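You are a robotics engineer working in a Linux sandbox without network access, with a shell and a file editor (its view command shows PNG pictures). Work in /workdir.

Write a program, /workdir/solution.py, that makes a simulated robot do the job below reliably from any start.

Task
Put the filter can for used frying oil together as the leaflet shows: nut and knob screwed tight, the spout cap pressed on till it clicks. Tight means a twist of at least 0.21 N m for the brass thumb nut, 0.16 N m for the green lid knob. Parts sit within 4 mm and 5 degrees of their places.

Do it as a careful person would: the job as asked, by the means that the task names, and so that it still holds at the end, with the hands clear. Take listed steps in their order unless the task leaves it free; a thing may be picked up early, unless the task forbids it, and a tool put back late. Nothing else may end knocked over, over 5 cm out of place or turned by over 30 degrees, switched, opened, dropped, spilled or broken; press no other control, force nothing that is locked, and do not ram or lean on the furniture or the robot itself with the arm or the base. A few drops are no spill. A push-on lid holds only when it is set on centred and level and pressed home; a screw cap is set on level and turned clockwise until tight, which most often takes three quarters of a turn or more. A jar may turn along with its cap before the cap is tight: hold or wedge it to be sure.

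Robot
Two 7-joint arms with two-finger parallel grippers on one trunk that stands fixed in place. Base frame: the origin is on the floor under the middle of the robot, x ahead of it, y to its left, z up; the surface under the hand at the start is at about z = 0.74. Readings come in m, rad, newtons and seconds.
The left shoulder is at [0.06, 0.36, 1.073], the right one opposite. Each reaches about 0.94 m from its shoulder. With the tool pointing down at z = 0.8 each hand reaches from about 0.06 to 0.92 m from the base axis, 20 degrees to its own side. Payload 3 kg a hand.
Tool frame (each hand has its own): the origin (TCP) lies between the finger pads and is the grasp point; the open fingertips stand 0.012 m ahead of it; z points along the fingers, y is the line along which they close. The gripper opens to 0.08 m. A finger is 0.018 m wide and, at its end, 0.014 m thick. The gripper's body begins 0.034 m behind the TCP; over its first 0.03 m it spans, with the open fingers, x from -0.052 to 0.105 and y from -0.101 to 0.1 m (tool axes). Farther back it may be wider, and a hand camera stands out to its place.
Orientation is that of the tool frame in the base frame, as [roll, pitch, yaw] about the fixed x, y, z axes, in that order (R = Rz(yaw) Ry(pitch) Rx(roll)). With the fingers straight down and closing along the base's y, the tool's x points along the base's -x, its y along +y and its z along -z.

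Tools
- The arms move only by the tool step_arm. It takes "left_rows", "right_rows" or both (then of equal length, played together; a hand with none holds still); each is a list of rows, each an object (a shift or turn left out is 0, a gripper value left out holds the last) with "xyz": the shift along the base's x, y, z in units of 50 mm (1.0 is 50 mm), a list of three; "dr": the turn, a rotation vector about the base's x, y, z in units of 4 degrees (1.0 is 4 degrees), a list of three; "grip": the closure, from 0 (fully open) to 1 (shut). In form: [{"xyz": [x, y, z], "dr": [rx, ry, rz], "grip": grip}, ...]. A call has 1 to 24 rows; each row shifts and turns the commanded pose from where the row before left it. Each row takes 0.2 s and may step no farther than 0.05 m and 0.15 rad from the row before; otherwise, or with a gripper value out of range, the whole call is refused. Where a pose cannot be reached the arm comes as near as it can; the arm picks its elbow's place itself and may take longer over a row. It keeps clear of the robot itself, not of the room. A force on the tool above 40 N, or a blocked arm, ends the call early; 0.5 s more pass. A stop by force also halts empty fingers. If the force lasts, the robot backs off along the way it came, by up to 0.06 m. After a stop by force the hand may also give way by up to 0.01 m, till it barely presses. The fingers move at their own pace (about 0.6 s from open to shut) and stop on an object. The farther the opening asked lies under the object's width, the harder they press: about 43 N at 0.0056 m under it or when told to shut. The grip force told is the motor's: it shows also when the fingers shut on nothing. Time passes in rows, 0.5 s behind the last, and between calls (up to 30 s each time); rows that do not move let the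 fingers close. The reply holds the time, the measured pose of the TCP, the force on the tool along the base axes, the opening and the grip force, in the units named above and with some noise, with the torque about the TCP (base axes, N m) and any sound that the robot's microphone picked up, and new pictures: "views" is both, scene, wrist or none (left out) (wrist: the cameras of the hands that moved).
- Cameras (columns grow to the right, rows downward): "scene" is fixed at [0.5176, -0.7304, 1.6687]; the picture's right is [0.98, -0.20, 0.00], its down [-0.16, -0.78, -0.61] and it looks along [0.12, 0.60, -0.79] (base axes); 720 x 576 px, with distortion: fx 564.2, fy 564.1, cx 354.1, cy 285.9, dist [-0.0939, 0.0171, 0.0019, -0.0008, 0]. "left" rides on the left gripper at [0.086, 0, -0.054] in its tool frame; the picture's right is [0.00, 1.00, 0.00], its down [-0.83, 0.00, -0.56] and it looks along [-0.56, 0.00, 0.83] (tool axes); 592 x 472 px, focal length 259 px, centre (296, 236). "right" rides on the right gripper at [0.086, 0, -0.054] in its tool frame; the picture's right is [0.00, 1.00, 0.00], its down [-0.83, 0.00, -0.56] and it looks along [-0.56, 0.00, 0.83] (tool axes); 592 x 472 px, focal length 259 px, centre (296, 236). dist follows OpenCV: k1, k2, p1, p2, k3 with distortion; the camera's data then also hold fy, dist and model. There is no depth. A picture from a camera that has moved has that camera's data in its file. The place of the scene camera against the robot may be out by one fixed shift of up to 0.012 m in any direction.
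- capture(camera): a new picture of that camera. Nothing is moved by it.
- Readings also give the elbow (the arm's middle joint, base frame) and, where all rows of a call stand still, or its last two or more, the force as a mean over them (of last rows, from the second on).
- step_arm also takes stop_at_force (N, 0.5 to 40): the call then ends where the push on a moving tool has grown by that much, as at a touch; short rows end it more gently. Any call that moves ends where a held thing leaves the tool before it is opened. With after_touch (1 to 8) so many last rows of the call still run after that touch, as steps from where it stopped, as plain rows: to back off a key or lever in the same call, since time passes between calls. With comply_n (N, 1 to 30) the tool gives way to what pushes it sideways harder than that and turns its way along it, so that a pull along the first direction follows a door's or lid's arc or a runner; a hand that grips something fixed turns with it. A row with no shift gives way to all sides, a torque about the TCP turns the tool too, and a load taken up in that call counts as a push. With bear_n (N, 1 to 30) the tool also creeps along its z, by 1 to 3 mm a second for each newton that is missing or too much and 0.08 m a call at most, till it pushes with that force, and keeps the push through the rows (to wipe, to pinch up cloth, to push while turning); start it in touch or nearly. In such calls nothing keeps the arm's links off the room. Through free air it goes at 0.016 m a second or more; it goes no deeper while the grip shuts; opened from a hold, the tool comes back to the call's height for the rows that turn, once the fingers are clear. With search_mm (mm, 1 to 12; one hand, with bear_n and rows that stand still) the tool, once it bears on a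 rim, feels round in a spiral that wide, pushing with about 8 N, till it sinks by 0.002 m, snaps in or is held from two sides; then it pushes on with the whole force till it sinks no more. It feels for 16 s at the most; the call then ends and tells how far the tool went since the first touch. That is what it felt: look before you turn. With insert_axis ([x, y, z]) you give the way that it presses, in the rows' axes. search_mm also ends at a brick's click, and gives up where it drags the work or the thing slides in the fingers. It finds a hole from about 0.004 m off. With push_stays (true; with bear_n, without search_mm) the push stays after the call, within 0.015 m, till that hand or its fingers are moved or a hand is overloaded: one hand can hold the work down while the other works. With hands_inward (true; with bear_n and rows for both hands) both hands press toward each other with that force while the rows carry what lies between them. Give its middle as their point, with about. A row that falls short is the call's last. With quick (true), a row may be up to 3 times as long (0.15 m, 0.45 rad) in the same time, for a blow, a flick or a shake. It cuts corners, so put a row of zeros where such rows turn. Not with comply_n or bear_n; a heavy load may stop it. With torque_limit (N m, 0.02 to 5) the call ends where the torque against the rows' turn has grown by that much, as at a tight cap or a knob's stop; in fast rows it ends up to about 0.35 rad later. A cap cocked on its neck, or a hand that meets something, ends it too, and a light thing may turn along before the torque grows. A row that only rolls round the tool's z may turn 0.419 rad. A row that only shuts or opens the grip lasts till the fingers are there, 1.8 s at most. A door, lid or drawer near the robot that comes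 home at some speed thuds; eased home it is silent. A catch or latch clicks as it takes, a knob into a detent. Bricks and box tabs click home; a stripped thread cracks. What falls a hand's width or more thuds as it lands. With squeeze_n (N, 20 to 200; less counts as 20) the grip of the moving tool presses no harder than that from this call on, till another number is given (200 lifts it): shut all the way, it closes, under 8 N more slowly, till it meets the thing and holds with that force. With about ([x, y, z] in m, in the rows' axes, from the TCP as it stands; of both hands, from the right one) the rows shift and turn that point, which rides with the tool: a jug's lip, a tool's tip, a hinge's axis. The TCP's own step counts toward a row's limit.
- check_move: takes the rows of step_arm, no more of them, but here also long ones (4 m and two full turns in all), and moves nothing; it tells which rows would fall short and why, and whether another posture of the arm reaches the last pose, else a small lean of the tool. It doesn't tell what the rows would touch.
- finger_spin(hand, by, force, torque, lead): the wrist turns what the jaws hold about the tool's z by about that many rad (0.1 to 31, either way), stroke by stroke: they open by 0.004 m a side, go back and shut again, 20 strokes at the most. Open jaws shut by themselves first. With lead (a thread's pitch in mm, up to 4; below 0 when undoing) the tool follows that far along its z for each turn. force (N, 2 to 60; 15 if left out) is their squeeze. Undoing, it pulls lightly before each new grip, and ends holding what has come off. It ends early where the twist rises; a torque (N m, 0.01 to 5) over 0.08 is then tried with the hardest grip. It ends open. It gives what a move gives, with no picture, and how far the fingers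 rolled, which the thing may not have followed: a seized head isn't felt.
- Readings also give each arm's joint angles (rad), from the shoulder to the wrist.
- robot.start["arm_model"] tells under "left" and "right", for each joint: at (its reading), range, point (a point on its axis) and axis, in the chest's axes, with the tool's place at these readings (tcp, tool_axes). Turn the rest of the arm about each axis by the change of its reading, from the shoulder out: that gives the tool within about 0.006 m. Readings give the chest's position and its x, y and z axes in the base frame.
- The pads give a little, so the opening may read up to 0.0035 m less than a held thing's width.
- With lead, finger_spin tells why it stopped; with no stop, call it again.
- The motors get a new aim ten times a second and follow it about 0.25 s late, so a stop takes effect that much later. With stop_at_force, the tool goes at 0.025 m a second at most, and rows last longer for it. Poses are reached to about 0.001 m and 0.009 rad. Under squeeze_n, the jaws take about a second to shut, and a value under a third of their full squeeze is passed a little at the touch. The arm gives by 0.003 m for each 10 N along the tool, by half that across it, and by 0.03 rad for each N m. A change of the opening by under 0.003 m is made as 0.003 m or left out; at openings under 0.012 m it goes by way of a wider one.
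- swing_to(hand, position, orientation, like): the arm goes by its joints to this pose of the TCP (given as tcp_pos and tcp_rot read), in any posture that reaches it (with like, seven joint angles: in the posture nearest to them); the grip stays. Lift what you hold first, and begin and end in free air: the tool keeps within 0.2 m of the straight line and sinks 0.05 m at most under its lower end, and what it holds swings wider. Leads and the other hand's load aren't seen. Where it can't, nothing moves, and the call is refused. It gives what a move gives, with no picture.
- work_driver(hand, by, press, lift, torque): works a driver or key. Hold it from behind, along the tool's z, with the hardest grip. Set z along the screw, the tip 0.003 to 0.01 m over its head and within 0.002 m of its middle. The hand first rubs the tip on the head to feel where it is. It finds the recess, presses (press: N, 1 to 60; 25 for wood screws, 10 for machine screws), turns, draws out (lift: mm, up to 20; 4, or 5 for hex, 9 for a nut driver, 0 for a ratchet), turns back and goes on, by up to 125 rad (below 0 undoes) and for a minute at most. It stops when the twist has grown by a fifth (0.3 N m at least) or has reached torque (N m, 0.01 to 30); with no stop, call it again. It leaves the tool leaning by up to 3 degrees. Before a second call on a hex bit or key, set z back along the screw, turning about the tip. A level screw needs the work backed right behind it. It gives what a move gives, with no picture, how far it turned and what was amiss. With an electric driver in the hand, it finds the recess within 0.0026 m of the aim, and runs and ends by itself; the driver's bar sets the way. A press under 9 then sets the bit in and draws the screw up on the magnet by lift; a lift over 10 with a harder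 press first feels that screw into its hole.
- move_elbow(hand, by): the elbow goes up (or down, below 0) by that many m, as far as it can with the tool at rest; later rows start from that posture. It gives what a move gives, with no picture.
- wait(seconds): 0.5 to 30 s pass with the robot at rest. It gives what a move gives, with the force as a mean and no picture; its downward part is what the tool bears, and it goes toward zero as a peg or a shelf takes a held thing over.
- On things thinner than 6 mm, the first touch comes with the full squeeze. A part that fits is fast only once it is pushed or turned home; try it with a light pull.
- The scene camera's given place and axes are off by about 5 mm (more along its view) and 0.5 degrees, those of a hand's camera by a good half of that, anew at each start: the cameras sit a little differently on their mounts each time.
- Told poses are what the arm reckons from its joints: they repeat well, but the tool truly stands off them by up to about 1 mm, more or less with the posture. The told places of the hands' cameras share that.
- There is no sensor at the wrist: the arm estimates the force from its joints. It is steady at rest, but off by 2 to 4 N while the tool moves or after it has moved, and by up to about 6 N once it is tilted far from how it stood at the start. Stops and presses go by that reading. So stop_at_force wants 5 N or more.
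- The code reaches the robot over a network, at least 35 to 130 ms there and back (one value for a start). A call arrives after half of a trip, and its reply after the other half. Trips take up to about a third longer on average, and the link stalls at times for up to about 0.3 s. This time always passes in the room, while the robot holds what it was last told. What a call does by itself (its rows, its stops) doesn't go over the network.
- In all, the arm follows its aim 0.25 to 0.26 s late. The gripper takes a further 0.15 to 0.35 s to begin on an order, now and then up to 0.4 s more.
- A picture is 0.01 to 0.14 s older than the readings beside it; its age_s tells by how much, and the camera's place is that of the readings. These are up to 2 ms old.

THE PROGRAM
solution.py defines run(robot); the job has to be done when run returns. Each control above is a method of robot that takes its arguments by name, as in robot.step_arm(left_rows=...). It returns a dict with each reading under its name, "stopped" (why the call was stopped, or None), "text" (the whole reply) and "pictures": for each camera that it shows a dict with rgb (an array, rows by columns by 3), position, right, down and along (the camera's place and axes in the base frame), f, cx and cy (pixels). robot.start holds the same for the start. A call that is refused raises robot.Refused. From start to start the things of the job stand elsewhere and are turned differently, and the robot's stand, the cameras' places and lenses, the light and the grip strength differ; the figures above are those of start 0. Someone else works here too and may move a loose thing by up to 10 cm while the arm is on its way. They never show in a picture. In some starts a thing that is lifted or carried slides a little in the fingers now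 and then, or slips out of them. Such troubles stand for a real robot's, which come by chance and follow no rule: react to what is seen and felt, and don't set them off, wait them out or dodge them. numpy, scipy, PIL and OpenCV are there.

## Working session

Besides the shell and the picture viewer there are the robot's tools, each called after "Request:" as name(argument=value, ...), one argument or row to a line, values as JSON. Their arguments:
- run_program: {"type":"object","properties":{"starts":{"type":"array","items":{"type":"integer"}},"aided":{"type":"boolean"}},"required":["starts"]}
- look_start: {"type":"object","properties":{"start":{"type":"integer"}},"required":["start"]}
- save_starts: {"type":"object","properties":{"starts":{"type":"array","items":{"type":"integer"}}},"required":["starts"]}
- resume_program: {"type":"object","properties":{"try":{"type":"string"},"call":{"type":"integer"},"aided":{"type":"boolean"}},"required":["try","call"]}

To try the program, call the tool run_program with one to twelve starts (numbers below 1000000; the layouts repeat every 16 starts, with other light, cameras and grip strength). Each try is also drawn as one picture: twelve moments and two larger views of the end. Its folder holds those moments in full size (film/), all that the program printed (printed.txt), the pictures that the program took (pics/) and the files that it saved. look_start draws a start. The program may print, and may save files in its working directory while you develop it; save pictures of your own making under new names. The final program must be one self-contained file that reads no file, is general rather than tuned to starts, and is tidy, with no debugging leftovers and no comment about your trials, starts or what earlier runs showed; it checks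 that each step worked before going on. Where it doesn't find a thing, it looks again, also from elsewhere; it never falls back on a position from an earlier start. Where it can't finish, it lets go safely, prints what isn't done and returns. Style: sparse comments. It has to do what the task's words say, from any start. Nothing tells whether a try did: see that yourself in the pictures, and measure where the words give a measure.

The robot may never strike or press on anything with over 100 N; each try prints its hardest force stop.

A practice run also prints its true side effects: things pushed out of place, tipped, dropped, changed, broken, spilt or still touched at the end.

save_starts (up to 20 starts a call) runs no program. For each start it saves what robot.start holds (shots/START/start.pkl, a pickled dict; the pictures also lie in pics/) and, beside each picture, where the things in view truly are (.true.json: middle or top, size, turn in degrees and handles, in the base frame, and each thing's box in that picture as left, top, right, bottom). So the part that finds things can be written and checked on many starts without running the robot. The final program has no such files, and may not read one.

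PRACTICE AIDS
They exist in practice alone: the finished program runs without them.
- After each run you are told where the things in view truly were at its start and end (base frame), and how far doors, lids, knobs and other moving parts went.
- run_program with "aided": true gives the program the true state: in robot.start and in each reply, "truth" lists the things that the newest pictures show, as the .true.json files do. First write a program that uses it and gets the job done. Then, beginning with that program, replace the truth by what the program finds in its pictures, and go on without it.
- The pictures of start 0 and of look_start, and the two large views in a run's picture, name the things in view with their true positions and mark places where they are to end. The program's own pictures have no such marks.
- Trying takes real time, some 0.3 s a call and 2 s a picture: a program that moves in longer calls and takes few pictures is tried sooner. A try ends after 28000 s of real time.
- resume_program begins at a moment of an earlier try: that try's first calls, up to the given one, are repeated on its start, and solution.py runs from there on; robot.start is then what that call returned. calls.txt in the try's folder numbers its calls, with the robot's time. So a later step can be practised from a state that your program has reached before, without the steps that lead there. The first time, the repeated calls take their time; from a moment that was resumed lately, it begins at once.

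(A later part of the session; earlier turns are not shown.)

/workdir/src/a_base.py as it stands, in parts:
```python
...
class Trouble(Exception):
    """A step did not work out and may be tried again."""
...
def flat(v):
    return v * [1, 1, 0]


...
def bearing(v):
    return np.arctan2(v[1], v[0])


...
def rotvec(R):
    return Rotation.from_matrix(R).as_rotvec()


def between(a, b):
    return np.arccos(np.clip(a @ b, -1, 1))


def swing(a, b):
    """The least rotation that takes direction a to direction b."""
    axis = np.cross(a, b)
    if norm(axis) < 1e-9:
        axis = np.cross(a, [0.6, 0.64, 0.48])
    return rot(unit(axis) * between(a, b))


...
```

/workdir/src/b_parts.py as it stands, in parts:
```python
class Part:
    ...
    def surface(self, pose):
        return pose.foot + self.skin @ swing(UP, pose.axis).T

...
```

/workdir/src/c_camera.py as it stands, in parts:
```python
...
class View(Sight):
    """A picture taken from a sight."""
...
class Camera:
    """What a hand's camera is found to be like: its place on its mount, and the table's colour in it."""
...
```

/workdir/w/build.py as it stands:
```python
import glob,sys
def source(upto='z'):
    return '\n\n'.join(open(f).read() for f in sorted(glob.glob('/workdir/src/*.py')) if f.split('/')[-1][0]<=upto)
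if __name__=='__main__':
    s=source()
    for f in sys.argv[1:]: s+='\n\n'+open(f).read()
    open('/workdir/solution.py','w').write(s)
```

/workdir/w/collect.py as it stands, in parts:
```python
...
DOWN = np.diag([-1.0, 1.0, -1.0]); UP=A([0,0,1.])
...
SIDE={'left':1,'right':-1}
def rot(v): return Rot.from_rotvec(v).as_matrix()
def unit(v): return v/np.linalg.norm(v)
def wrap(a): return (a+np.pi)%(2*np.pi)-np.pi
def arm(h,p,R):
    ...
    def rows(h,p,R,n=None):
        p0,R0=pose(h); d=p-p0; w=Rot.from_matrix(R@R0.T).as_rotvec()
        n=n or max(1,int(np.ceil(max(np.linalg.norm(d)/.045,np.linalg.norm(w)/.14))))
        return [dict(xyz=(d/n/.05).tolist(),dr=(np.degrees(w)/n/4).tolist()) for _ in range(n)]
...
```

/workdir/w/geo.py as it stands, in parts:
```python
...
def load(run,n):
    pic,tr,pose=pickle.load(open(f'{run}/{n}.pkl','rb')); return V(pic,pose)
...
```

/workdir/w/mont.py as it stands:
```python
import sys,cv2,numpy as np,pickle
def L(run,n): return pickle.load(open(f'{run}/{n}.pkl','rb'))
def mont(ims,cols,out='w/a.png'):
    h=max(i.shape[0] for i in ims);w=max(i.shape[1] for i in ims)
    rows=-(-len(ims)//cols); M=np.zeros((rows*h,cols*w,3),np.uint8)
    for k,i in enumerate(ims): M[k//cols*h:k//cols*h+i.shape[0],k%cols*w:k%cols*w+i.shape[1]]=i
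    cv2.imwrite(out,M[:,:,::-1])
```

```bash
cd /workdir && python - <<'E'
import json,glob
for s in range(16):
    T={}
    for k in (s,s+16,s+32):
        for f in glob.glob(f'shots/{k}/pics/*.true.json'):
            d=json.load(open(f))
            for t in (d if isinstance(d,list) else d.get('things',d)):
                T.setdefault(t['name'],t)
    print(s,' | '.join(f"{n.split()[-1] if 'board' not in n else n.split()[0]} {t['centre'][0]:.2f},{t['centre'][1]:.2f}"+(f" t{t['tilt']:.0f}" if t.get('tilt',0)>2 else '')+(f" y{t['yaw']:.0f}" if 'cream' in n else '') for n,t in sorted(T.items())))
print(T)
E
cat runs/014_start4/printed.txt | head -80
```

```text
0 nut 0.62,-0.39 | can 0.74,-0.07 y-77 | bowl 0.90,0.17 | cartridge 0.54,-0.18 | green 0.76,0.16 | knob 0.49,-0.32 | sieve 0.82,-0.34 | lid 0.59,0.20 t6 | purple 0.74,-0.34 | cap 0.88,-0.12
1 nut 0.53,-0.29 | can 0.66,0.02 y-87 | bowl 0.75,0.27 | leaflet 0.93,-0.25 | cartridge 0.49,-0.16 t10 | green 0.63,0.27 | knob 0.62,-0.24 | sieve 0.73,-0.25 | lid 0.46,0.27 t6 | purple 0.65,-0.24 | cap 0.79,-0.02
2 nut 0.53,-0.39 | can 0.67,-0.08 y-85 | bowl 0.76,0.20 | leaflet 0.93,-0.37 | cartridge 0.44,-0.21 | green 0.67,0.15 | knob 0.50,-0.46 t76 | sieve 0.72,-0.45 t7 | lid 0.53,0.16 | purple 0.65,-0.34 | cap 0.56,-0.23 t89
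3 nut 0.59,-0.34 | can 0.70,-0.03 y-90 | bowl 0.84,0.25 | cartridge 0.54,-0.26 t11 | green 0.71,0.20 | knob 0.64,-0.20 | sieve 0.78,-0.27 | lid 0.65,0.26 | purple 0.70,-0.27 | cap 0.51,-0.14
4 nut 0.54,-0.33 | can 0.66,-0.03 y-87 | bowl 0.77,0.25 | leaflet 0.92,-0.32 | cartridge 0.49,-0.08 | green 0.63,0.21 | knob 0.58,-0.45 | sieve 0.73,-0.37 | lid 0.52,0.21 | purple 0.66,-0.28 | cap 0.56,-0.10
5 nut 0.54,-0.33 | can 0.65,-0.03 y-90 | bowl 0.77,0.28 | leaflet 0.93,-0.30 | cartridge 0.50,0.05 | green 0.66,0.21 | knob 0.61,-0.40 | sieve 0.73,-0.28 | lid 0.83,0.03 | purple 0.66,-0.28 | cap 0.77,-0.15
6 nut 0.58,-0.23 | can 0.71,0.08 y-90 | bowl 0.84,0.29 | cartridge 0.41,-0.20 | green 0.71,0.32 | knob 0.74,-0.15 | sieve 0.76,-0.27 | lid 0.55,0.21 t4 | purple 0.70,-0.18 | cap 0.54,0.03
7 nut 0.63,-0.28 | can 0.72,0.01 y-92 | bowl 0.83,0.32 | cartridge 0.87,-0.12 t10 | green 0.75,0.27 | knob 0.44,-0.13 | sieve 0.81,-0.31 | lid 0.60,0.28 t8 | purple 0.75,-0.23 | cap 0.51,-0.10
8 nut 0.58,-0.28 | can 0.70,0.02 y-91 | bowl 0.87,0.08 | leaflet 0.98,-0.25 | cartridge 0.57,-0.17 | green 0.71,0.27 | knob 0.47,-0.09 | sieve 0.74,-0.22 | lid 0.71,0.36 t8 | purple 0.70,-0.23 | cap 0.52,-0.32
9 nut 0.52,-0.34 | can 0.65,-0.01 y-87 | bowl 0.68,0.31 | leaflet 0.93,-0.30 | cartridge 0.79,-0.01 | green 0.67,0.24 | knob 0.51,-0.29 | sieve 0.73,-0.34 | lid 0.49,0.16 t5 | purple 0.63,-0.27 | cap 0.76,-0.08
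10 nut 0.54,-0.28 | can 0.65,0.03 y-91 | bowl 0.82,0.32 t11 | leaflet 0.93,-0.25 | cartridge 0.45,-0.14 | green 0.66,0.26 | knob 0.70,-0.34 t77 | sieve 0.74,-0.22 | lid 0.47,0.27 t5 | purple 0.66,-0.23 | cap 0.53,0.13
11 nut 0.53,-0.39 | can 0.65,-0.07 y-89 | bowl 0.75,0.23 | leaflet 0.93,-0.35 | cartridge 0.79,-0.02 | green 0.65,0.17 | knob 0.45,-0.19 | sieve 0.70,-0.29 | lid 0.48,0.10 t5 | purple 0.65,-0.33 | cap 0.53,-0.04
12 nut 0.54,-0.18 | can 0.65,0.12 y-87 | bowl 0.72,0.46 t12 | leaflet 0.93,-0.14 | cartridge 0.78,0.18 | green 0.65,0.37 | knob 0.60,-0.09 | sieve 0.71,-0.18 | lid 0.46,0.32 t5 | purple 0.66,-0.13 | cap 0.41,-0.23
13 nut 0.58,-0.23 | can 0.70,0.08 y-90 | bowl 0.91,0.15 | leaflet 0.98,-0.18 | cartridge 0.46,-0.11 | green 0.71,0.30 | knob 0.56,-0.30 | sieve 0.78,-0.18 | lid 0.61,0.33 | purple 0.70,-0.18 | cap 0.70,-0.06 t89
14 nut 0.58,-0.33 | can 0.68,-0.04 y-96 | bowl 0.82,0.28 | cartridge 0.46,-0.15 | green 0.68,0.21 | knob 0.63,-0.43 | sieve 0.75,-0.26 | lid 0.57,0.20 | purple 0.70,-0.28 | cap 0.81,-0.37
15 nut 0.54,-0.18 | can 0.65,0.14 y-93 | bowl 0.82,0.20 | leaflet 0.93,-0.15 | cartridge 0.42,-0.26 | green 0.67,0.39 | knob 0.74,-0.25 t78 | sieve 0.64,-0.10 | lid 0.71,0.44 | purple 0.66,-0.13 | cap 0.36,-0.04
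{'cream oil can': {'name': 'cream oil can', 'centre': [0.646, 0.143, 0.795], 'size': [0.232, 0.12, 0.11], 'yaw': -93.0, 'tilt': 0, 'foot_top_z': [0.74, 0.85], 'box': [354, 186, 417, 286]}, 'filter bowl': {'name': 'filter bowl', 'centre': [0.825, 0.199, 0.78], 'size': [0.133, 0.133, 0.08], 'yaw': 152.0, 'tilt': 0, 'foot_top_z': [0.74, 0.82], 'box': [424, 200, 456, 240]}, 'filter cartridge': {'name': 'filter cartridge', 'centre': [0.418, -0.264, 0.754], 'size': [0.058, 0.058, 0.028], 'yaw': -162.0, 'tilt': 0, 'foot_top_z': [0.74, 0.768], 'box': [297, 436, 337, 479]}, 'mesh sieve': {'name': 'mesh sieve', 'centre': [0.643, -0.095, 0.761], 'size': [0.14, 0.14, 0.027], 'yaw': 3.0, 'tilt': 0, 'foot_top_z': [0.748, 0.775], 'box': [382, 304, 464, 369]}, 'oil can lid': {'name': 'oil can lid', 'centre': [0.711, 0.44, 0.766], 'size': [0.136, 0.136, 0.037], 'yaw': -141.0, 'tilt': 0, 'foot_top_z': [0.748, 0.785], 'box': [345, 157, 401, 189]}, 'brass thumb nut': {'name': 'brass thumb nut', 'centre': [0.535, -0.183, 0.757], 'size': [0.03, 0.03, 0.018], 'yaw': 90.0, 'tilt': 0, 'foot_top_z': [0.748, 0.766], 'box': [368, 383, 387, 403]}, 'green lid knob': {'name': 'green lid knob', 'centre': [0.742, -0.248, 0.755], 'size': [0.032, 0.032, 0.03], 'yaw': -147.0, 'tilt': 78, 'foot_top_z': [0.73, 0.78], 'box': [499, 388, 524, 412]}, 'spout cap': {'name': 'spout cap', 'centre': [0.362, -0.036, 0.749], 'size': [0.022, 0.022, 0.018], 'yaw': -74.0, 'tilt': 0, 'foot_top_z': [0.74, 0.758], 'box': [251, 342, 265, 358]}, 'purple drying board': {'name': 'purple drying board', 'centre': [0.655, -0.128, 0.744], 'size': [0.2, 0.3, 0.008], 'yaw': -90.0, 'tilt': 0, 'foot_top_z': [0.74, 0.748], 'box': [337, 301, 539, 427]}, 'green drying board': {'name': 'green drying board', 'centre': [0.671, 0.39, 0.744], 'size':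 [0.17, 0.3, 0.008], 'yaw': -88.0, 'tilt': 0, 'foot_top_z': [0.74, 0.748], 'box': [294, 162, 426, 223]}, 'filter can leaflet': {'name': 'filter can leaflet', 'centre': [0.929, -0.15, 0.873], 'size': [0.42, 0.193, 0.265], 'yaw': -89.0, 'tilt': 0, 'foot_top_z': [0.74, 1.005], 'box': [480, 145, 728, 452]}}
[1.426, 1.349, -1.557, 1.529, 1.353, 1.564, 2.073] [3.14, -0.005, 0.968]
down t 499.7 [0.5617, -0.0993, 0.7571] F [-1.5, 0.1, -0.2] T [-0.23, -0.16, 0.19] op 0.045 0.0 ['stops so far: 2, the hardest at 53 N']
grip t 501.5 [0.5617, -0.0992, 0.7567] F [-1.1, 0.2, -0.3] T [-0.23, -0.13, 0.18] op 0.0211 35.8 ['stops so far: 2, the hardest at 53 N']
     spout cap [0.564, -0.099, 0.949] -159.0 0 [0.94, 0.958] 
[0.663 0.123 0.943] [0.6635 0.1253 0.9508] [0.663  0.0748 0.795 ] [0.176, 0.394, 0.145, 1.895, 0.389, 0.789, -1.529]
     spout cap [0.663, 0.074, 0.874] 111.0 0 [0.865, 0.883] 
hold t 521.5 [0.666, -0.0309, 0.9647] F [-1.1, -0.5, 2.7] T [0.03, -0.04, -0.04] op 0.0 23.6 ['stops so far: 2, the hardest at 53 N', "stopped in row 11 (right hand): the force on the tool changed by as much as was asked; the commanded pose now lies on the row's line, as far along as the tool got"]
hold t 522.7 [0.6664, -0.0309, 0.9646] F [-5.6, -1.9, 14.9] T [-0.01, 0.12, -0.05] op 0.0 23.4 ['stops so far: 2, the hardest at 53 N']
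MARK t 523.7 [0.663, 0.0771, 0.8819] F [-1.8, -1.5, -0.4] T [-0.06, -0.09, -0.02] op 0.0211 36.0 ['stops so far: 2, the hardest at 53 N']
touch t 527.5 [0.6634, 0.0771, 0.8538] F [-1.4, -1.2, 1.1] T [-0.03, -0.16, 0.34] op 0.0211 35.9 ['stops so far: 2, the hardest at 53 N', "stopped in row 15 (left hand): the force on the tool changed by as much as was asked; the commanded pose now lies on the row's line, as far along as the tool got"]
     cream oil can [0.663, -0.032, 0.795] -90.0 0 [0.74, 0.85] 
     spout cap [0.663, 0.074, 0.846] 111.0 0 [0.837, 0.855] 
press t 528.5 [0.6632, 0.0771, 0.8537] F [-0.5, -2.1, 3.6] T [-0.05, -0.19, 0.35] op 0.0211 36.1 ['stops so far: 2, the hardest at 53 N']
[-3.7, -2.6, 15.4]
     spout cap [0.663, 0.074, 0.846] 111.0 0 [0.837, 0.855] 
press t 529.5 [0.6635, 0.0771, 0.8536] F [-2.9, -0.9, 6.1] T [-0.03, -0.14, 0.34] op 0.0211 35.9 ['stops so far: 2, the hardest at 53 N']
[-3.2, -2.6, 15.2]
     spout cap [0.663, 0.074, 0.846] 111.0 0 [0.837, 0.855] 
press t 530.6 [0.6634, 0.0772, 0.8535] F [-2.4, -1.7, 9.4] T [-0.06, -0.13, 0.32] op 0.0211 36.0 ['stops so far: 2, the hardest at 53 N']
[-3.0, -2.4, 15.0]
     spout cap [0.663, 0.074, 0.846] 111.0 0 [0.837, 0.855] 
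press t 531.6 [0.6639, 0.077, 0.8526] F [-3.6, -0.6, 9.1] T [0.02, -0.17, 0.41] op 0.0211 35.9 ['heard: snap', 'stops so far: 2, the hardest at 53 N']
[-2.5, -1.9, 14.4]
     spout cap [0.664, 0.074, 0.845] 111.0 0 [0.836, 0.854] 
press t 532.6 [0.6639, 0.077, 0.8525] F [-4.7, -1.4, 14.7] T [-0.07, -0.21, 0.39] op 0.0211 36.0 ['stops so far: 2, the hardest at 53 N']
[-1.6, -2.3, 15.1]
     spout cap [0.664, 0.074, 0.845] 111.0 0 [0.836, 0.854] 
press t 533.6 [0.664, 0.0771, 0.8525] F [-5.6, -0.8, 17.0] T [-0.04, -0.15, 0.37] op 0.0211 36.0 ['stops so far: 2, the hardest at 53 N']
[-1.6, -1.2, 14.6]
     spout cap [0.664, 0.075, 0.845] 111.0 0 [0.836, 0.854] 
press t 534.6 [0.6641, 0.077, 0.8525] F [-6.7, -0.9, 19.2] T [-0.05, -0.14, 0.37] op 0.0211 35.5 ['stops so far: 2, the hardest at 53 N']
[-1.7, -0.2, 14.1]
     spout cap [0.664, 0.075, 0.845] 112.0 0 [0.836, 0.854] 
press t 535.6 [0.6641, 0.077, 0.8524] F [-7.9, -0.3, 22.7] T [-0.06, -0.12, 0.39] op 0.0211 36.4 ['stops so far: 2, the hardest at 53 N']
[-1.4, 0.1, 13.9]
     spout cap [0.664, 0.075, 0.845] 112.0 0 [0.836, 0.854] 
t: 535.6
left_tcp_pos: [0.6641, 0.077, 0.8524]
left_tcp_rot: [3.134, 0.36, 1.569]
left_contact_force: [-7.9, -0.3, 22.7]
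left_ft_torque: [-0.06, -0.12, 0.39]
left_opening: 0.0211
left_grip_force: 36.4
left_joint angles: [0.216, 0.611, 0.192, 1.847, 0.405, 0.593, -1.531]
left_elbow: [0.298, 0.2911, 1.2851]
right_tcp_pos: [0.6664, -0.0301, 0.9647]
right_tcp_rot: [-3.133, 0.005, -1.572]
right_contact_force: [-1.4, 0.1, 13.9]
right_still pressing with: 15
right_ft_torque: [-0.03, 0.07, -0.07]
right_opening: 0.0
right_grip_force: 23.9
right_joint angles: [0.538, 0.532, -0.049, 1.597, 0.031, 1.004, -1.089]
right_elbow: [0.261, -0.2449, 1.303]
left joints allow a turn about the tool's z of: [2.967, -1.92]
chest position: [-0.0008, -0.0002, 1.0729]
chest axes: [[1.0, 0.0, 0.0009], [0.0, 1.0, 0.0], [-0.0009, 0.0, 1.0]]
stops so far: 2, the hardest at 53 N
```

```bash
cd /workdir && python - <<'E'
import pickle
d=pickle.load(open('shots/2/start.pkl','rb'))
for k,v in d.items():
    if k!='pictures': print(k, v)
E
```

```text
stopped None
text t: 0.0
left_tcp_pos: [0.5534, 0.1, 1.0878]
left_tcp_rot: [3.142, 0.002, -3.141]
left_contact_force: [0.0, 0.0, 0.0]
left_ft_torque: [0.0, 0.0, 0.0]
left_opening: 0.0801
left_grip_force: 0.0
left_joint angles: [0.374, 0.017, 0.113, 2.004, -0.002, 1.119, 0.487]
left_elbow: [0.138, 0.3199, 1.388]
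right_tcp_pos: [0.4666, -0.3979, 1.1104]
right_tcp_rot: [-3.142, 0.0, 3.14]
right_contact_force: [0.0, 0.0, 0.0]
right_ft_torque: [0.0, 0.0, 0.0]
right_opening: 0.0801
right_grip_force: 0.0
right_joint angles: [-0.063, -0.457, -0.028, 2.433, -0.014, 1.166, -0.08]
right_elbow: [-0.0048, -0.358, 1.393]
chest position: [-0.0001, 0.0001, 1.073]
chest axes: [[1.0, 0.0004, 0.0], [-0.0004, 1.0, 0.0], [0.0, 0.0, 1.0]]
t 0.0
left_tcp_pos [0.5534, 0.1, 1.0878]
left_tcp_rot [3.142, 0.002, -3.141]
left_contact_force [0.0, 0.0, 0.0]
left_ft_torque [0.0, 0.0, 0.0]
left_opening 0.0801
left_grip_force 0.0
left_joint angles [0.374, 0.017, 0.113, 2.004, -0.002, 1.119, 0.487]
left_elbow [0.138, 0.3199, 1.388]
right_tcp_pos [0.4666, -0.3979, 1.1104]
right_tcp_rot [-3.142, 0.0, 3.14]
right_contact_force [0.0, 0.0, 0.0]
right_ft_torque [0.0, 0.0, 0.0]
right_opening 0.0801
right_grip_force 0.0
right_joint angles [-0.063, -0.457, -0.028, 2.433, -0.014, 1.166, -0.08]
right_elbow [-0.0048, -0.358, 1.393]
chest position [-0.0001, 0.0001, 1.073]
chest axes [[1.0, 0.0004, 0.0], [-0.0004, 1.0, 0.0], [0.0, 0.0, 1.0]]
arm_model {'left': {'at': [0.3735, 0.01676, 0.11257, 2.00399, -0.00227, 1.11893, 0.4873], 'range': [[-2.86234, 2.86234], [-1.72788, 1.72788], [-2.86234, 2.86234], [0.10472, 3.03687], [-2.86234, 2.86234], [-0.57596, 3.12414], [-3.64774, 2.07694]], 'point': [[0.06, 0.36, 0.0], [0.06, 0.36, 0.0], [0.0649, 0.3581, 0.316], [0.1379, 0.3195, 0.3146], [0.4752, 0.141, 0.2219], [0.4752, 0.141, 0.2219], [0.5532, 0.0998, 0.115]], 'axis': [[0.0, 0.0, -1.0], [0.3649, 0.931, 0.0], [-0.0157, 0.0061, -0.9999], [0.4672, 0.8841, -0.0019], [-0.7958, 0.4215, 0.4349], [0.4681, 0.8837, 0.0002], [-0.0017, 0.0007, 1.0]], 'slides': [False, False, False, False, False, False, False], 'tcp': [0.5534, 0.0997, 0.015],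 'tool_axes': [[-1.0, -0.0001, -0.0017], [-0.0001, 1.0, -0.0007], [0.0017, -0.0007, -1.0]]}, 'right': {'at': [-0.06318, -0.45675, -0.02723, 2.43264, -0.01326, 1.16605, -0.08098], 'range': [[-2.86234, 2.86234], [-1.72788, 1.72788], [-2.86234, 2.86234], [0.10472, 3.03687], [-2.86234, 2.86234], [-0.57596, 3.12414], [-3.64774, 2.07694]], 'point': [[0.06, -0.36, 0.0], [0.06, -0.36, 0.0], [-0.0791, -0.3512, 0.2836], [-0.0054, -0.3581, 0.32], [0.3787, -0.3909, 0.2444], [0.3787, -0.3909, 0.2444], [0.4663, -0.3982, 0.1374]], 'axis': [[0.0, 0.0, 1.0], [0.0632, 0.998, 0.0], [-0.4401, 0.0279, 0.8975], [0.0875, 0.9961, 0.012], [0.9159, -0.0757, -0.3942], [0.0823, 0.9966, -0.0002], [-0.0005, -0.0002, -1.0]], 'slides': [False, False, False, False, False, False, False], 'tcp': [0.4663, -0.3982, 0.0374], 'tool_axes': [[-1.0, 0.0014, 0.0005], [0.0014, 1.0, -0.0002], [-0.0005, -0.0002, -1.0]]}}
```

```bash
cd /workdir && for r in 006 007 008 009 010 011 012 013; do echo "== $r"; grep -v -E '^(left|right|chest|t:)' runs/${r}_start4/printed.txt | cut -c1-230 | tail -22; done | head -150
```

```text
== 006
w t 74.4 [0.6613, -0.0323, 0.878] F [0.0, -0.1, 1.7] T [-0.12, 0.06, 0.01] op 0.0295 36.3 []
turn t 77.2 [0.6606, -0.0315, 0.8776] F [-0.1, -0.6, -2.1] T [0.15, 0.11, -0.1] op 0.0295 36.0 []
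     filter bowl [0.661, -0.032, 0.86] 46.0 0 [0.82, 0.901] 
     brass thumb nut [0.661, -0.032, 0.868] -30.0 0 [0.859, 0.877] 
spin t 115.2 [0.6604, -0.0313, 0.8757] F [0.2, -1.2, 1.3] T [0.18, 0.07, -0.1] op 0.0456 0.2 ['fingers rolled: 6.283', 'strokes: 4']
     cream oil can [0.66, -0.034, 0.795] -86.0 0 [0.74, 0.85] 
     filter bowl [0.66, -0.032, 0.86] -35.0 0 [0.82, 0.9] 
     brass thumb nut [0.66, -0.032, 0.867] -30.0 0 [0.858, 0.876] 
spin t 145.6 [0.6592, -0.0309, 0.875] F [0.4, -1.8, 0.1] T [0.3, 0.09, -0.01] op 0.0456 0.0 ['fingers rolled: 6.283', 'strokes: 4']
     cream oil can [0.66, -0.034, 0.795] -86.0 0 [0.74, 0.85] 
     filter bowl [0.659, -0.031, 0.86] -89.0 0 [0.82, 0.9] 
     brass thumb nut [0.659, -0.031, 0.866] -29.0 0 [0.857, 0.875] 
spin t 176.0 [0.6588, -0.0324, 0.8742] F [-0.9, -1.2, -0.7] T [0.18, 0.03, -0.02] op 0.0456 0.1 ['fingers rolled: 6.283', 'strokes: 4']
     cream oil can [0.66, -0.034, 0.795] -86.0 0 [0.74, 0.85] 
     filter bowl [0.659, -0.032, 0.86] -102.0 0 [0.82, 0.9] 
     brass thumb nut [0.659, -0.032, 0.865] -28.0 0 [0.856, 0.874] 
spin t 206.4 [0.6593, -0.0336, 0.8732] F [1.7, -0.6, -0.8] T [0.11, 0.14, -0.09] op 0.0456 0.0 ['fingers rolled: 6.283', 'strokes: 4']
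     cream oil can [0.66, -0.034, 0.795] -86.0 0 [0.74, 0.85] 
     filter bowl [0.659, -0.033, 0.86] -115.0 0 [0.82, 0.9] 
     brass thumb nut [0.659, -0.033, 0.864] -27.0 0 [0.855, 0.873] 
== 007
w t 207.5 [0.6593, -0.0336, 0.8729] F [1.7, -0.6, -0.8] T [0.12, 0.12, -0.09] op 0.0456 0.1 []
[0.356, 0.646, 0.169, 1.672, -0.164, 0.833, -0.442]
grip t 210.0 [0.6593, -0.0338, 0.8733] F [0.2, -1.8, 0.3] T [0.2, 0.13, -0.08] op 0.0295 36.3 []
turn t 211.5 [0.6601, -0.0337, 0.8729] F [0.0, -1.3, 2.6] T [0.28, 0.07, 0.17] op 0.0295 36.1 ['stopped in row 5 (right hand): the torque grew by the amount asked; the commanded pose is now the measured one']
[-3.14, 0.007, -2.504] [0.405, 0.642, 0.108, 1.67, -0.089, 0.826, -0.084]
     filter bowl [0.66, -0.034, 0.86] -112.0 0 [0.82, 0.9] 
     brass thumb nut [0.66, -0.034, 0.863] -80.0 0 [0.854, 0.872] 
== 008
1 1 [0.664, -0.0325, 0.8659] -179.5 0.05 [1.0, -0.4, 13.8] None [] [('bowl', 177.0, 0.86), (' nut', 25.0, 0.863)]
1 2 [0.6647, -0.0318, 0.8659] 135.6 0.2 [2.6, 0.4, 13.9] None [] 
1 3 [0.6654, -0.0338, 0.866] 90.3 0.16 [5.8, -4.3, 14.1] None [] [('bowl', 87.0, 0.86), (' nut', -66.0, 0.863)]
2 0 [0.6652, -0.0315, 0.8661] -134.0 0.14 [0.4, -1.3, 12.9] None [] 
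2 1 [0.6655, -0.0328, 0.8659] -178.9 -0.07 [1.7, -2.5, 15.2] None [] [('bowl', 172.0, 0.86), (' nut', 18.0, 0.863)]
2 2 [0.6664, -0.0331, 0.8657] 136.2 0.24 [4.3, -0.4, 16.5] None [] 
2 3 [0.6656, -0.0338, 0.866] 91.1 0.19 [-0.4, -3.6, 17.4] None [] [('bowl', 83.0, 0.86), (' nut', -73.0, 0.863)]
stopped stopped in row 7 (right hand): the force on the tool passed its limit at 40 N (the readings are from after the stop); the commanded pose is now the measured one
3 0 [0.667, -0.0319, 0.8659] 170.6 0.1 [-0.6, -3.1, 13.8] None [] 
3 1 [0.6675, -0.0329, 0.8658] 125.5 0.18 [1.1, -2.4, 14.2] None [] [('bowl', 106.0, 0.86), (' nut', -55.0, 0.863)]
3 2 [0.6685, -0.0332, 0.8658] 80.7 0.2 [3.8, -1.9, 13.0] None [] 
3 3 [0.6681, -0.0342, 0.8657] 70.5 0.0 [0.7, -0.5, 1.3] stopped in row 3 (right hand): the force on the tool passed its limit at 40 N (the readings are from after the stop); the commanded pose is now the measured one [] [('bowl', 
4 0 [0.6692, -0.0315, 0.8658] -122.2 -0.02 [0.5, -3.6, 1.3] stopped in row 5 (right hand): the force on the tool passed its limit at 40 N (the readings are from after the stop); the commanded pose is now the measured one [] 
4 1 [0.6707, -0.0322, 0.8659] -131.5 0.0 [-0.2, -1.7, 1.4] stopped in row 3 (right hand): the force on the tool passed its limit at 40 N (the readings are from after the stop); the commanded pose is now the measured one [] [('bowl
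4 2 [0.6725, -0.0312, 0.8659] -176.2 0.0 [-0.9, -2.8, 16.5] None [] 
4 3 [0.6725, -0.0317, 0.8658] 138.7 0.1 [1.2, -3.3, 15.4] None [] [('bowl', 56.0, 0.86), (' nut', -75.0, 0.863)]
stopped stopped in row 6 (right hand): the force on the tool passed its limit at 40 N (the readings are from after the stop); the commanded pose is now the measured one
5 0 [0.6744, -0.0287, 0.8658] -129.7 -0.09 [-1.3, -1.1, 3.6] stopped in row 5 (right hand): the force on the tool passed its limit at 40 N (the readings are from after the stop); the commanded pose is now the measured one [] 
5 1 [0.6766, -0.0289, 0.866] -174.7 0.17 [1.4, -0.2, 14.7] None [] [('bowl', 73.0, 0.86), (' nut', -75.0, 0.863)]
5 2 [0.6761, -0.0281, 0.8658] 140.1 0.07 [0.3, 0.1, 15.5] None [] 
5 3 [0.6764, -0.0295, 0.8657] 95.4 0.32 [2.4, -1.0, 13.6] None [] [('bowl', -5.0, 0.86), (' nut', -151.0, 0.863)]
stops so far: 7, the hardest at 40 N
== 009
0 [0.6611, -0.0335, 0.8737] 179.7 0.01 0.01 [-7.8, -2.3, 17.4] [] [(' can', -86.0, [0.66, -0.034, 0.795]), ('bowl', -112.0, [0.661, -0.033, 0.86]), (' nut', 105.0, [0.661, -0.033, 0.863])]
   open [0.661, -0.0335, 0.8737] [3.136, -0.005, 1.58] 0.03 [-1.2, 1.3, 1.3]
off [-0.0002 -0.0005 -0.007 ]
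1 [0.6603, -0.0317, 0.8734] 180.2 0.05 0.04 [-2.5, -0.2, 13.6] [] [(' can', -86.0, [0.66, -0.034, 0.795]), ('bowl', -112.0, [0.66, -0.032, 0.86]), (' nut', -74.0, [0.66, -0.032, 0.862])]
   open [0.6602, -0.0317, 0.8732] [3.14, -0.004, 1.572] 0.08 [-0.9, -0.4, 0.0]
off [-0.0014 -0.0018 -0.0079]
2 [0.6621, -0.0305, 0.8732] 180.0 -0.03 -0.14 [-0.4, 3.4, 14.7] [] [(' can', -86.0, [0.661, -0.034, 0.795]), ('bowl', -107.0, [0.662, -0.033, 0.86]), (' nut', 105.0, [0.662, -0.033, 0.862])]
   open [0.662, -0.0307, 0.8731] [3.133, -0.004, 1.567] -0.13 [-0.4, -1.2, 0.8]
off [-0.0025 -0.0029 -0.0087]
3 [0.6622, -0.0321, 0.8703] 179.7 -0.08 0.17 [-0.9, -1.0, 15.0] [] [(' can', -87.0, [0.661, -0.034, 0.795]), ('bowl', -71.0, [0.662, -0.034, 0.86]), (' nut', -43.0, [0.662, -0.034, 0.861])]
   open [0.662, -0.0321, 0.8702] [3.141, -0.002, 1.581] -0.1 [-1.9, -2.8, 0.2]
off [-0.0027 -0.0021 -0.0081]
4 [0.6623, -0.0316, 0.8701] 179.3 -0.05 0.33 [-1.2, 1.0, 13.9] [] [(' can', -89.0, [0.662, -0.033, 0.795]), ('bowl', 174.0, [0.662, -0.033, 0.86]), (' nut', -161.0, [0.662, -0.033, 0.861])]
   open [0.6622, -0.0316, 0.8701] [3.141, -0.002, 1.583] -0.01 [-0.1, -0.9, 0.5]
off [-0.0018 -0.0021 -0.008 ]
5 [0.6618, -0.0322, 0.8702] 126.0 -0.17 0.0 [-2.4, -2.6, 3.1] ['stopped in row 18 (right hand): the torque grew by the amount asked; t'] [(' can', -89.0, [0.662, -0.033, 0.795]), ('bowl', 108.0, [0.663, -0.033, 0.86]), (' nut', 13
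   open [0.6626, -0.0328, 0.87] [-3.142, 0.002, 2.517] -0.01 [-1.8, -1.5, -0.9]
== 010
     filter bowl [0.642, 0.078, 0.86] 109.0 0 [0.82, 0.9] 
     mesh sieve [0.668, -0.038, 0.887] 3.0 49 [0.825, 0.949] 
open t 322.2 [0.6651, -0.0717, 0.948] F [-0.8, -0.6, 1.1] T [0.09, -0.08, 0.02] op 0.0298 0.0 []
     filter bowl [0.642, 0.078, 0.86] 109.0 0 [0.82, 0.9] 
     mesh sieve [0.698, -0.092, 0.753] -32.0 0 [0.74, 0.767] 
lid down t 335.8 [0.5207, 0.2113, 0.7761] F [-0.1, -1.5, 0.8] T [0.01, 0.1, 0.29] op 0.045 0.1 ["stopped in row 14 (left hand): the force on the tool changed by as much as was asked; the commanded pose now lies on the row's line, 
grip t 338.2 [0.5205, 0.2113, 0.7771] F [0.3, -1.6, 0.1] T [-0.09, 0.21, 0.23] op 0.0251 36.7 []
     oil can lid [0.519, 0.212, 0.967] 164.0 0 [0.948, 0.985] 
lid set t 347.6 [0.6432, 0.0776, 0.9221] F [-0.6, -1.1, 1.1] T [-0.1, -0.07, 0.18] op 0.0251 36.0 ["stopped in row 21 (left hand): the force on the tool changed by as much as was asked; the commanded pose now lies on the row's lin
     filter bowl [0.642, 0.078, 0.86] 109.0 0 [0.82, 0.9] 
     mesh sieve [0.698, -0.092, 0.753] -32.0 0 [0.74, 0.767] 
     oil can lid [0.642, 0.078, 0.911] 164.0 0 [0.893, 0.93] 
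open t 348.9 [0.6432, 0.0776, 0.922] F [-0.9, -1.1, 1.3] T [-0.12, -0.07, 0.17] op 0.045 0.1 []
     filter bowl [0.642, 0.078, 0.86] 109.0 0 [0.82, 0.9] 
     mesh sieve [0.698, -0.092, 0.753] -32.0 0 [0.74, 0.767] 
     oil can lid [0.642, 0.078, 0.911] 164.0 0 [0.893, 0.93] 
knob down t 360.6 [0.577, -0.4512, 0.7662] F [-0.5, -3.4, -0.1] T [0.35, -0.05, -0.04] op 0.0549 0.0 []
grip t 362.3 [0.577, -0.4511, 0.766] F [-0.5, -3.4, -0.3] T [0.36, -0.05, -0.04] op 0.0307 36.4 []
     green lid knob [0.578, -0.452, 0.985] 129.0 0 [0.97, 1.0] 
knob set t 374.5 [0.6414, 0.0782, 0.9485] F [-0.7, 0.5, 2.2] T [0.01, -0.06, -0.02] op 0.0307 36.0 ["stopped in row 22 (right hand): the force on the tool changed by as much as was asked; the commanded pose now lies on the row's l
     oil can lid [0.642, 0.078, 0.911] 164.0 0 [0.893, 0.93] 
     green lid knob [0.642, 0.078, 0.937] 130.0 0 [0.922, 0.952] 
== 011
sieve down t 314.0 [0.7298, -0.3659, 0.7645] F [0.3, -1.6, 1.5] T [0.26, 0.18, 0.0] op 0.0496 0.0 ["stopped in row 20 (right hand): the force on the tool changed by as much as was asked; the commanded pose now lies on the row's li
     mesh sieve [0.73, -0.366, 0.761] 3.0 0 [0.748, 0.775] 
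spread t 316.0 [0.7298, -0.3658, 0.7655] F [1.1, -2.4, 1.2] T [0.37, 0.22, 0.0] op 0.0797 0.0 []
     mesh sieve [0.73, -0.366, 0.761] 3.0 0 [0.748, 0.775] 
up t 317.1 [0.73, -0.3653, 0.7943] F [1.8, -2.2, 0.9] T [0.23, 0.18, 0.0] op 0.0797 0.1 []
     mesh sieve [0.73, -0.366, 0.761] 3.0 0 [0.748, 0.775] 
up t 319.4 [0.7296, -0.3658, 0.9462] F [0.3, -1.6, -1.4] T [0.1, 0.07, -0.06] op 0.0797 0.0 []
     mesh sieve [0.73, -0.366, 0.761] 3.0 0 [0.748, 0.775] 
== 012
     mesh sieve [0.731, -0.357, 0.772] 5.0 20 [0.734, 0.81] 
wait t 353.2 [0.7303, -0.2994, 0.8084] F [0.7, -2.3, 1.3] T [0.18, 0.09, -0.13] op 0.0087 36.2 []
     mesh sieve [0.731, -0.357, 0.772] 4.0 20 [0.734, 0.81] 
     mesh sieve [0.731, -0.364, 0.761] 5.0 0 [0.748, 0.775] 
--- 0 4 grip t 363.5 [0.731, -0.2992, 0.7842] F [-1.3, -2.0, 1.5] T [0.12, -0.13, -0.03] op 0.0099 35.5 []
up t 365.5 [0.7308, -0.2994, 0.8139] F [-0.2, -0.5, -0.6] T [0.16, 0.12, -0.05] op 0.0099 36.5 []
     mesh sieve [0.731, -0.364, 0.79] 5.0 1 [0.775, 0.805] 
wait t 378.2 [0.7309, -0.2994, 0.814] F [-0.3, -0.5, -0.5] T [0.15, 0.1, -0.06] op 0.0099 35.9 []
     mesh sieve [0.731, -0.363, 0.79] 5.0 1 [0.774, 0.805] 
     mesh sieve [0.731, -0.364, 0.761] 5.0 0 [0.748, 0.775] 
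--- 25 12 grip t 389.0 [0.7315, -0.2983, 0.7744] F [0.3, -1.0, 2.3] T [0.11, 0.03, -0.07] op 0.0093 35.6 []
up t 391.0 [0.731, -0.298, 0.8033] F [-0.7, -1.2, -0.9] T [0.12, -0.1, -0.14] op 0.0084 36.3 []
     mesh sieve [0.732, -0.358, 0.777] 6.0 13 [0.746, 0.807] 
wait t 403.6 [0.7308, -0.298, 0.8037] F [-1.0, -1.3, -0.3] T [0.13, -0.13, -0.1] op 0.0084 35.5 []
     mesh sieve [0.732, -0.358, 0.777] 6.0 14 [0.746, 0.808] 
     mesh sieve [0.733, -0.361, 0.761] 7.0 0 [0.748, 0.775] 
--- 15 14 grip t 414.2 [0.7328, -0.297, 0.773] F [-1.1, -2.1, 1.3] T [-0.03, -0.06, -0.1] op 0.0096 36.2 []
up t 416.3 [0.7331, -0.2966, 0.8025] F [-0.5, -0.2, 0.6] T [-0.05, -0.04, -0.13] op 0.0084 35.7 []
     mesh sieve [0.734, -0.353, 0.772] 7.0 20 [0.733, 0.81] 
wait t 428.9 [0.7332, -0.2967, 0.8029] F [-0.1, 0.8, 1.1] T [-0.25, -0.03, -0.08] op 0.0084 36.5 []
     mesh sieve [0.734, -0.353, 0.772] 7.0 20 [0.733, 0.811] 
     mesh sieve [0.733, -0.359, 0.761] 8.0 0 [0.748, 0.775] 
== 013
     cream oil can [0.663, -0.032, 0.795] -90.0 0 [0.74, 0.85] 
     oil can lid [0.662, -0.034, 0.914] 161.0 0 [0.896, 0.933] 
     green lid knob [0.662, -0.034, 0.939] 8.0 0 [0.924, 0.954] 
2 [0.6632, -0.0317, 0.9459] [0.7, 0.4, 3.5] twist -0.04 ['stops so far: 2, the hardest at 53 N']
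     cream oil can [0.663, -0.032, 0.795] -90.0 0 [0.74, 0.85] 
     oil can lid [0.664, -0.032, 0.914] 162.0 0 [0.896, 0.933] 
     green lid knob [0.664, -0.032, 0.938] 112.0 0 [0.923, 0.953] 
3 [0.6644, -0.0316, 0.9463] [-3.0, -1.7, 10.3] twist -0.01 ['stops so far: 2, the hardest at 53 N']
     cream oil can [0.663, -0.032, 0.795] -90.0 0 [0.74, 0.85] 
     oil can lid [0.664, -0.032, 0.914] 162.0 0 [0.896, 0.933] 
     green lid knob [0.664, -0.032, 0.937] -142.0 0 [0.922, 0.952] 
off [ 1.0e-04  2.0e-04 -4.9e-03]
4 [0.6657, -0.0317, 0.9464] [-1.2, 0.9, 12.1] twist -0.07 ['stops so far: 2, the hardest at 53 N']
     cream oil can [0.663, -0.032, 0.795] -90.0 0 [0.74, 0.85] 
     oil can lid [0.666, -0.033, 0.914] 1.0 0 [0.896, 0.933] 
     green lid knob [0.666, -0.033, 0.937] -34.0 0 [0.922, 0.952] 
off [-0.0012 -0.0003 -0.0055]
5 [0.6653, -0.0318, 0.9456] [-1.7, -1.8, 11.6] twist 0.28 ['stops so far: 2, the hardest at 53 N']
     cream oil can [0.663, -0.032, 0.795] -90.0 0 [0.74, 0.85] 
     oil can lid [0.666, -0.031, 0.914] 107.0 0 [0.896, 0.933] 
     green lid knob [0.666, -0.031, 0.937] 72.0 0 [0.922, 0.952] 
off [-0.0003 -0.0013 -0.0059]
```

```bash
cd /workdir && cat > src/f_arm.py <<'E'
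# The hand behind its fingers, as boxes in the tool's frame: palm, plug, camera, wrist.
BODY_BOXES = np.array([
    [(-22, -101, -60), (22, 101, -34)], [(-32, -103, -115), (32, 103, -50)], [(-52, -18, -85), (-25, 18, -46)],
    [(25, -10, -95), (75, 10, -60)], [(72, -20, -90), (113, 20, -48)], [(-75, -75, -160), (75, 75, -122)],
    [(-55, -55, -290), (55, 55, -105)]]) * MM
ROLL_MIDDLE, ROLL_SPAN = -0.785, 2.6


def shoulder(name):
    return vec(0.06, 0.36 * SIDE[name], 1.073)


def posture(name, p, R):
    """The arm's stretch, its wrist's bend and its last joint's angle from mid-range, with the elbow up."""
    z = R[:, 2]
    neck = p - 0.207 * z - shoulder(name)
    forearm = unit(flat(neck))
    for _ in range(3):
        out = unit(forearm - (forearm @ z) * z)
        wrist = neck - 0.088 * out
        stretch = norm(wrist)
        dip = np.arccos(min((stretch ** 2 + 0.0476) / (0.7856 * stretch), 1)) + 0.2116 - np.arcsin(wrist[2] / stretch)
        forearm = np.cos(dip) * unit(flat(wrist)) - np.sin(dip) * UP
    roll = SIDE[name] * np.arctan2(out @ R[:, 1], -out @ R[:, 0])
    return stretch, between(forearm, z) * np.sign(out @ flat(neck)), wrap(roll - ROLL_MIDDLE)


def strain(name, p, R):
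    """How awkward a pose is for the arm; infinite where it is out of reach."""
    stretch, bend, roll = posture(name, p, R)
    if not (0.3 < stretch < 0.697 and 0.25 < bend < 2.2 and abs(roll) < ROLL_SPAN):
        return np.inf
    return (max(0, stretch - 0.65) / 0.04) ** 2 + (max(0, 0.6 - bend) / 0.3) ** 2 + (roll / ROLL_SPAN) ** 4


def way(name, start, end, stride):
    """Poses from start to end, turning the way round that the last joint allows."""
    (p0, R0), (p1, R1) = start, end
    lean0, lean1 = (rotvec(swing(-UP, R[:, 2])) for R in (R0, R1))
    yaw0, yaw1 = bearing(-(rot(-lean0) @ R0)[:, 0]), bearing(-(rot(-lean1) @ R1)[:, 0])
    rolled = SIDE[name] * (posture(name, *end)[2] - posture(name, *start)[2])
    turn = rolled + wrap(yaw1 - yaw0 - rolled)
    count = int(max(norm(p1 - p0) / stride, (abs(turn) + norm(lean1 - lean0)) / min(4 * stride, 0.14))) + 1
    return [(p0 + t * (p1 - p0), rot(lean0 + t * (lean1 - lean0)) @ rot((yaw0 + t * turn) * UP) @ DOWN)
            for t in np.linspace(0, 1, count + 1)]


def row(shift=(0, 0, 0), turn=(0, 0, 0)):
    return {"xyz": [float(s) / 0.05 for s in shift], "dr": [float(t) / (4 * DEG) for t in turn]}


def hand_boxes(opening, load=None):
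    fingers = FINGER_BOXES[:4] + [0, opening / 2, 0]
    boxes = [fingers, np.sort(fingers * [1, -1, 1], axis=1), BODY_BOXES]
    if load:
        points = load.part.surface(load.hold)
        boxes.append([[points.min(0), points.max(0)]])
    return np.vstack(boxes)


def box_points(boxes, count=2):
    shares = np.array(list(product(np.linspace(0, 1, count), repeat=3)))
    return (boxes[:, :1] + shares * (boxes[:, 1:] - boxes[:, :1])).reshape(-1, 3)


# A held part, its pose in the tool's frame, and the pose that the hand's camera then makes of it.
Load = namedtuple("Load", "part hold seen")


class Arm:
    """One arm with its gripper and camera."""

    def __init__(self, robot, name, readings):
        self.robot, self.name, self.readings = robot, name, readings
        self.camera = Camera(robot.start["pictures"][name])
        self.load, self.sounds = None, []

    def read(self, key):
        return np.array(self.readings[f"{self.name}_{key}"], float)

    @property
    def p(self):
        return self.read("tcp_pos")

    @property
    def R(self):
        return Rotation.from_euler("xyz", self.read("tcp_rot")).as_matrix()

    @property
    def opening(self):
        return float(self.read("opening"))

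    def step(self, rows, **options):
        """Plays the rows; returns why they were stopped, if they were."""
        for k in range(0, len(rows), 24):
            self.readings.update(self.robot.step_arm(**{self.name + "_rows": rows[k:k + 24]}, **options))
            self.sounds += [line for line in self.readings["text"].splitlines() if line.startswith("heard")]
            if self.readings["stopped"]:
                break
        stopped = self.readings["stopped"]
        if self.load and self.opening < max(0.5 * MM, GRIPS[self.load.part].width - 6 * MM):
            lost, self.load = self.load.part, None
            raise Trouble(f"the {lost.name} slipped out of the fingers")
        return stopped

    def follow(self, poses):
        stopped = self.step([row(p1 - p0, rotvec(R1 @ R0.T)) for (p0, R0), (p1, R1) in zip(poses, poses[1:])])
        if stopped:
            raise Trouble(stopped)

    def shift(self, by, stride=0.01):
        self.follow(way(self.name, (self.p, self.R), (self.p + by, self.R), stride))

    def move(self, p, R, within=0.4 * MM, stride=0.02):
        """Goes straight to the pose and takes out what error is left."""
        for _ in range(4):
            if norm(self.p - p) < within and norm(rotvec(R @ self.R.T)) < 12 * within:
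                return
            self.follow(way(self.name, (self.p, self.R), (p, R), stride))
        if norm(self.p - p) > within + 2 * MM or norm(rotvec(R @ self.R.T)) > 12 * within + 0.03:
            raise Trouble(f"the {self.name} hand fell short of its aim")

    def feel(self, by, stride=1.5 * MM, force=6):
        """Shifts the tool until it touches something; returns whether it did."""
        count = int(norm(by) / stride) + 1
        return bool(self.step([row(by / count)] * count, stop_at_force=force))

    def grip(self, opening):
        self.load = None
        self.step([{"grip": float(np.clip(1 - opening / 0.08, 0, 1))}])

    def raise_elbow(self):
        if abs(self.read("joint angles")[6] - ROLL_MIDDLE - posture(self.name, self.p, self.R)[2]) > 0.25:
            self.readings.update(self.robot.move_elbow(hand=self.name, by=0.3))

    def look(self):
        self.step([row()], views="wrist")
        view = View(self.camera, self.p, self.R, self.opening, self.readings["pictures"][self.name]["rgb"])
        view.load = self.load
        return view
E
python - <<'E'
import sys
sys.path.insert(0,'/workdir/w')
from build import source
exec(compile(source(),'sol','exec'))
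import collect
rng=np.random.default_rng(0)
for k in range(6):
    h=['left','right'][k%2]
    p=vec(.6,0,.9)+rng.normal(size=3)*.07; R=rot(flat(rng.normal(size=3))*.2)@rot(rng.uniform(-3,3)*UP)@DOWN
    a=posture(h,p,R); print(np.round(collect.arm(h,p,R),3),np.round([a[0],a[1],a[2]+ROLL_MIDDLE],3))
E
python - <<'E'
import sys
sys.path.insert(0,'/workdir/w')
from mont import mont
import cv2, numpy as np
ims=[cv2.resize(cv2.imread(f'/workdir/shots/{s}/pics/000_scene.png')[40:,150:],(380,357)) for s in range(16,32)]
cv2.imwrite('/workdir/w/a.png',np.vstack([np.hstack(ims[i:i+4]) for i in range(0,16,4)]))
E
```

```text
[0.563 0.811 1.319] [ 0.563  0.811 -1.317]
[ 0.61   0.845 -2.893] [ 0.609  0.845 -3.388]
[ 0.528  0.717 -2.229] [0.528 0.716 2.226]
[ 0.612  0.899 -2.594] [ 0.612  0.899 -3.692]
[0.517 0.547 0.719] [ 0.517  0.547 -0.72 ]
[0.603 1.122 1.348] [ 0.602  1.122 -1.352]
```

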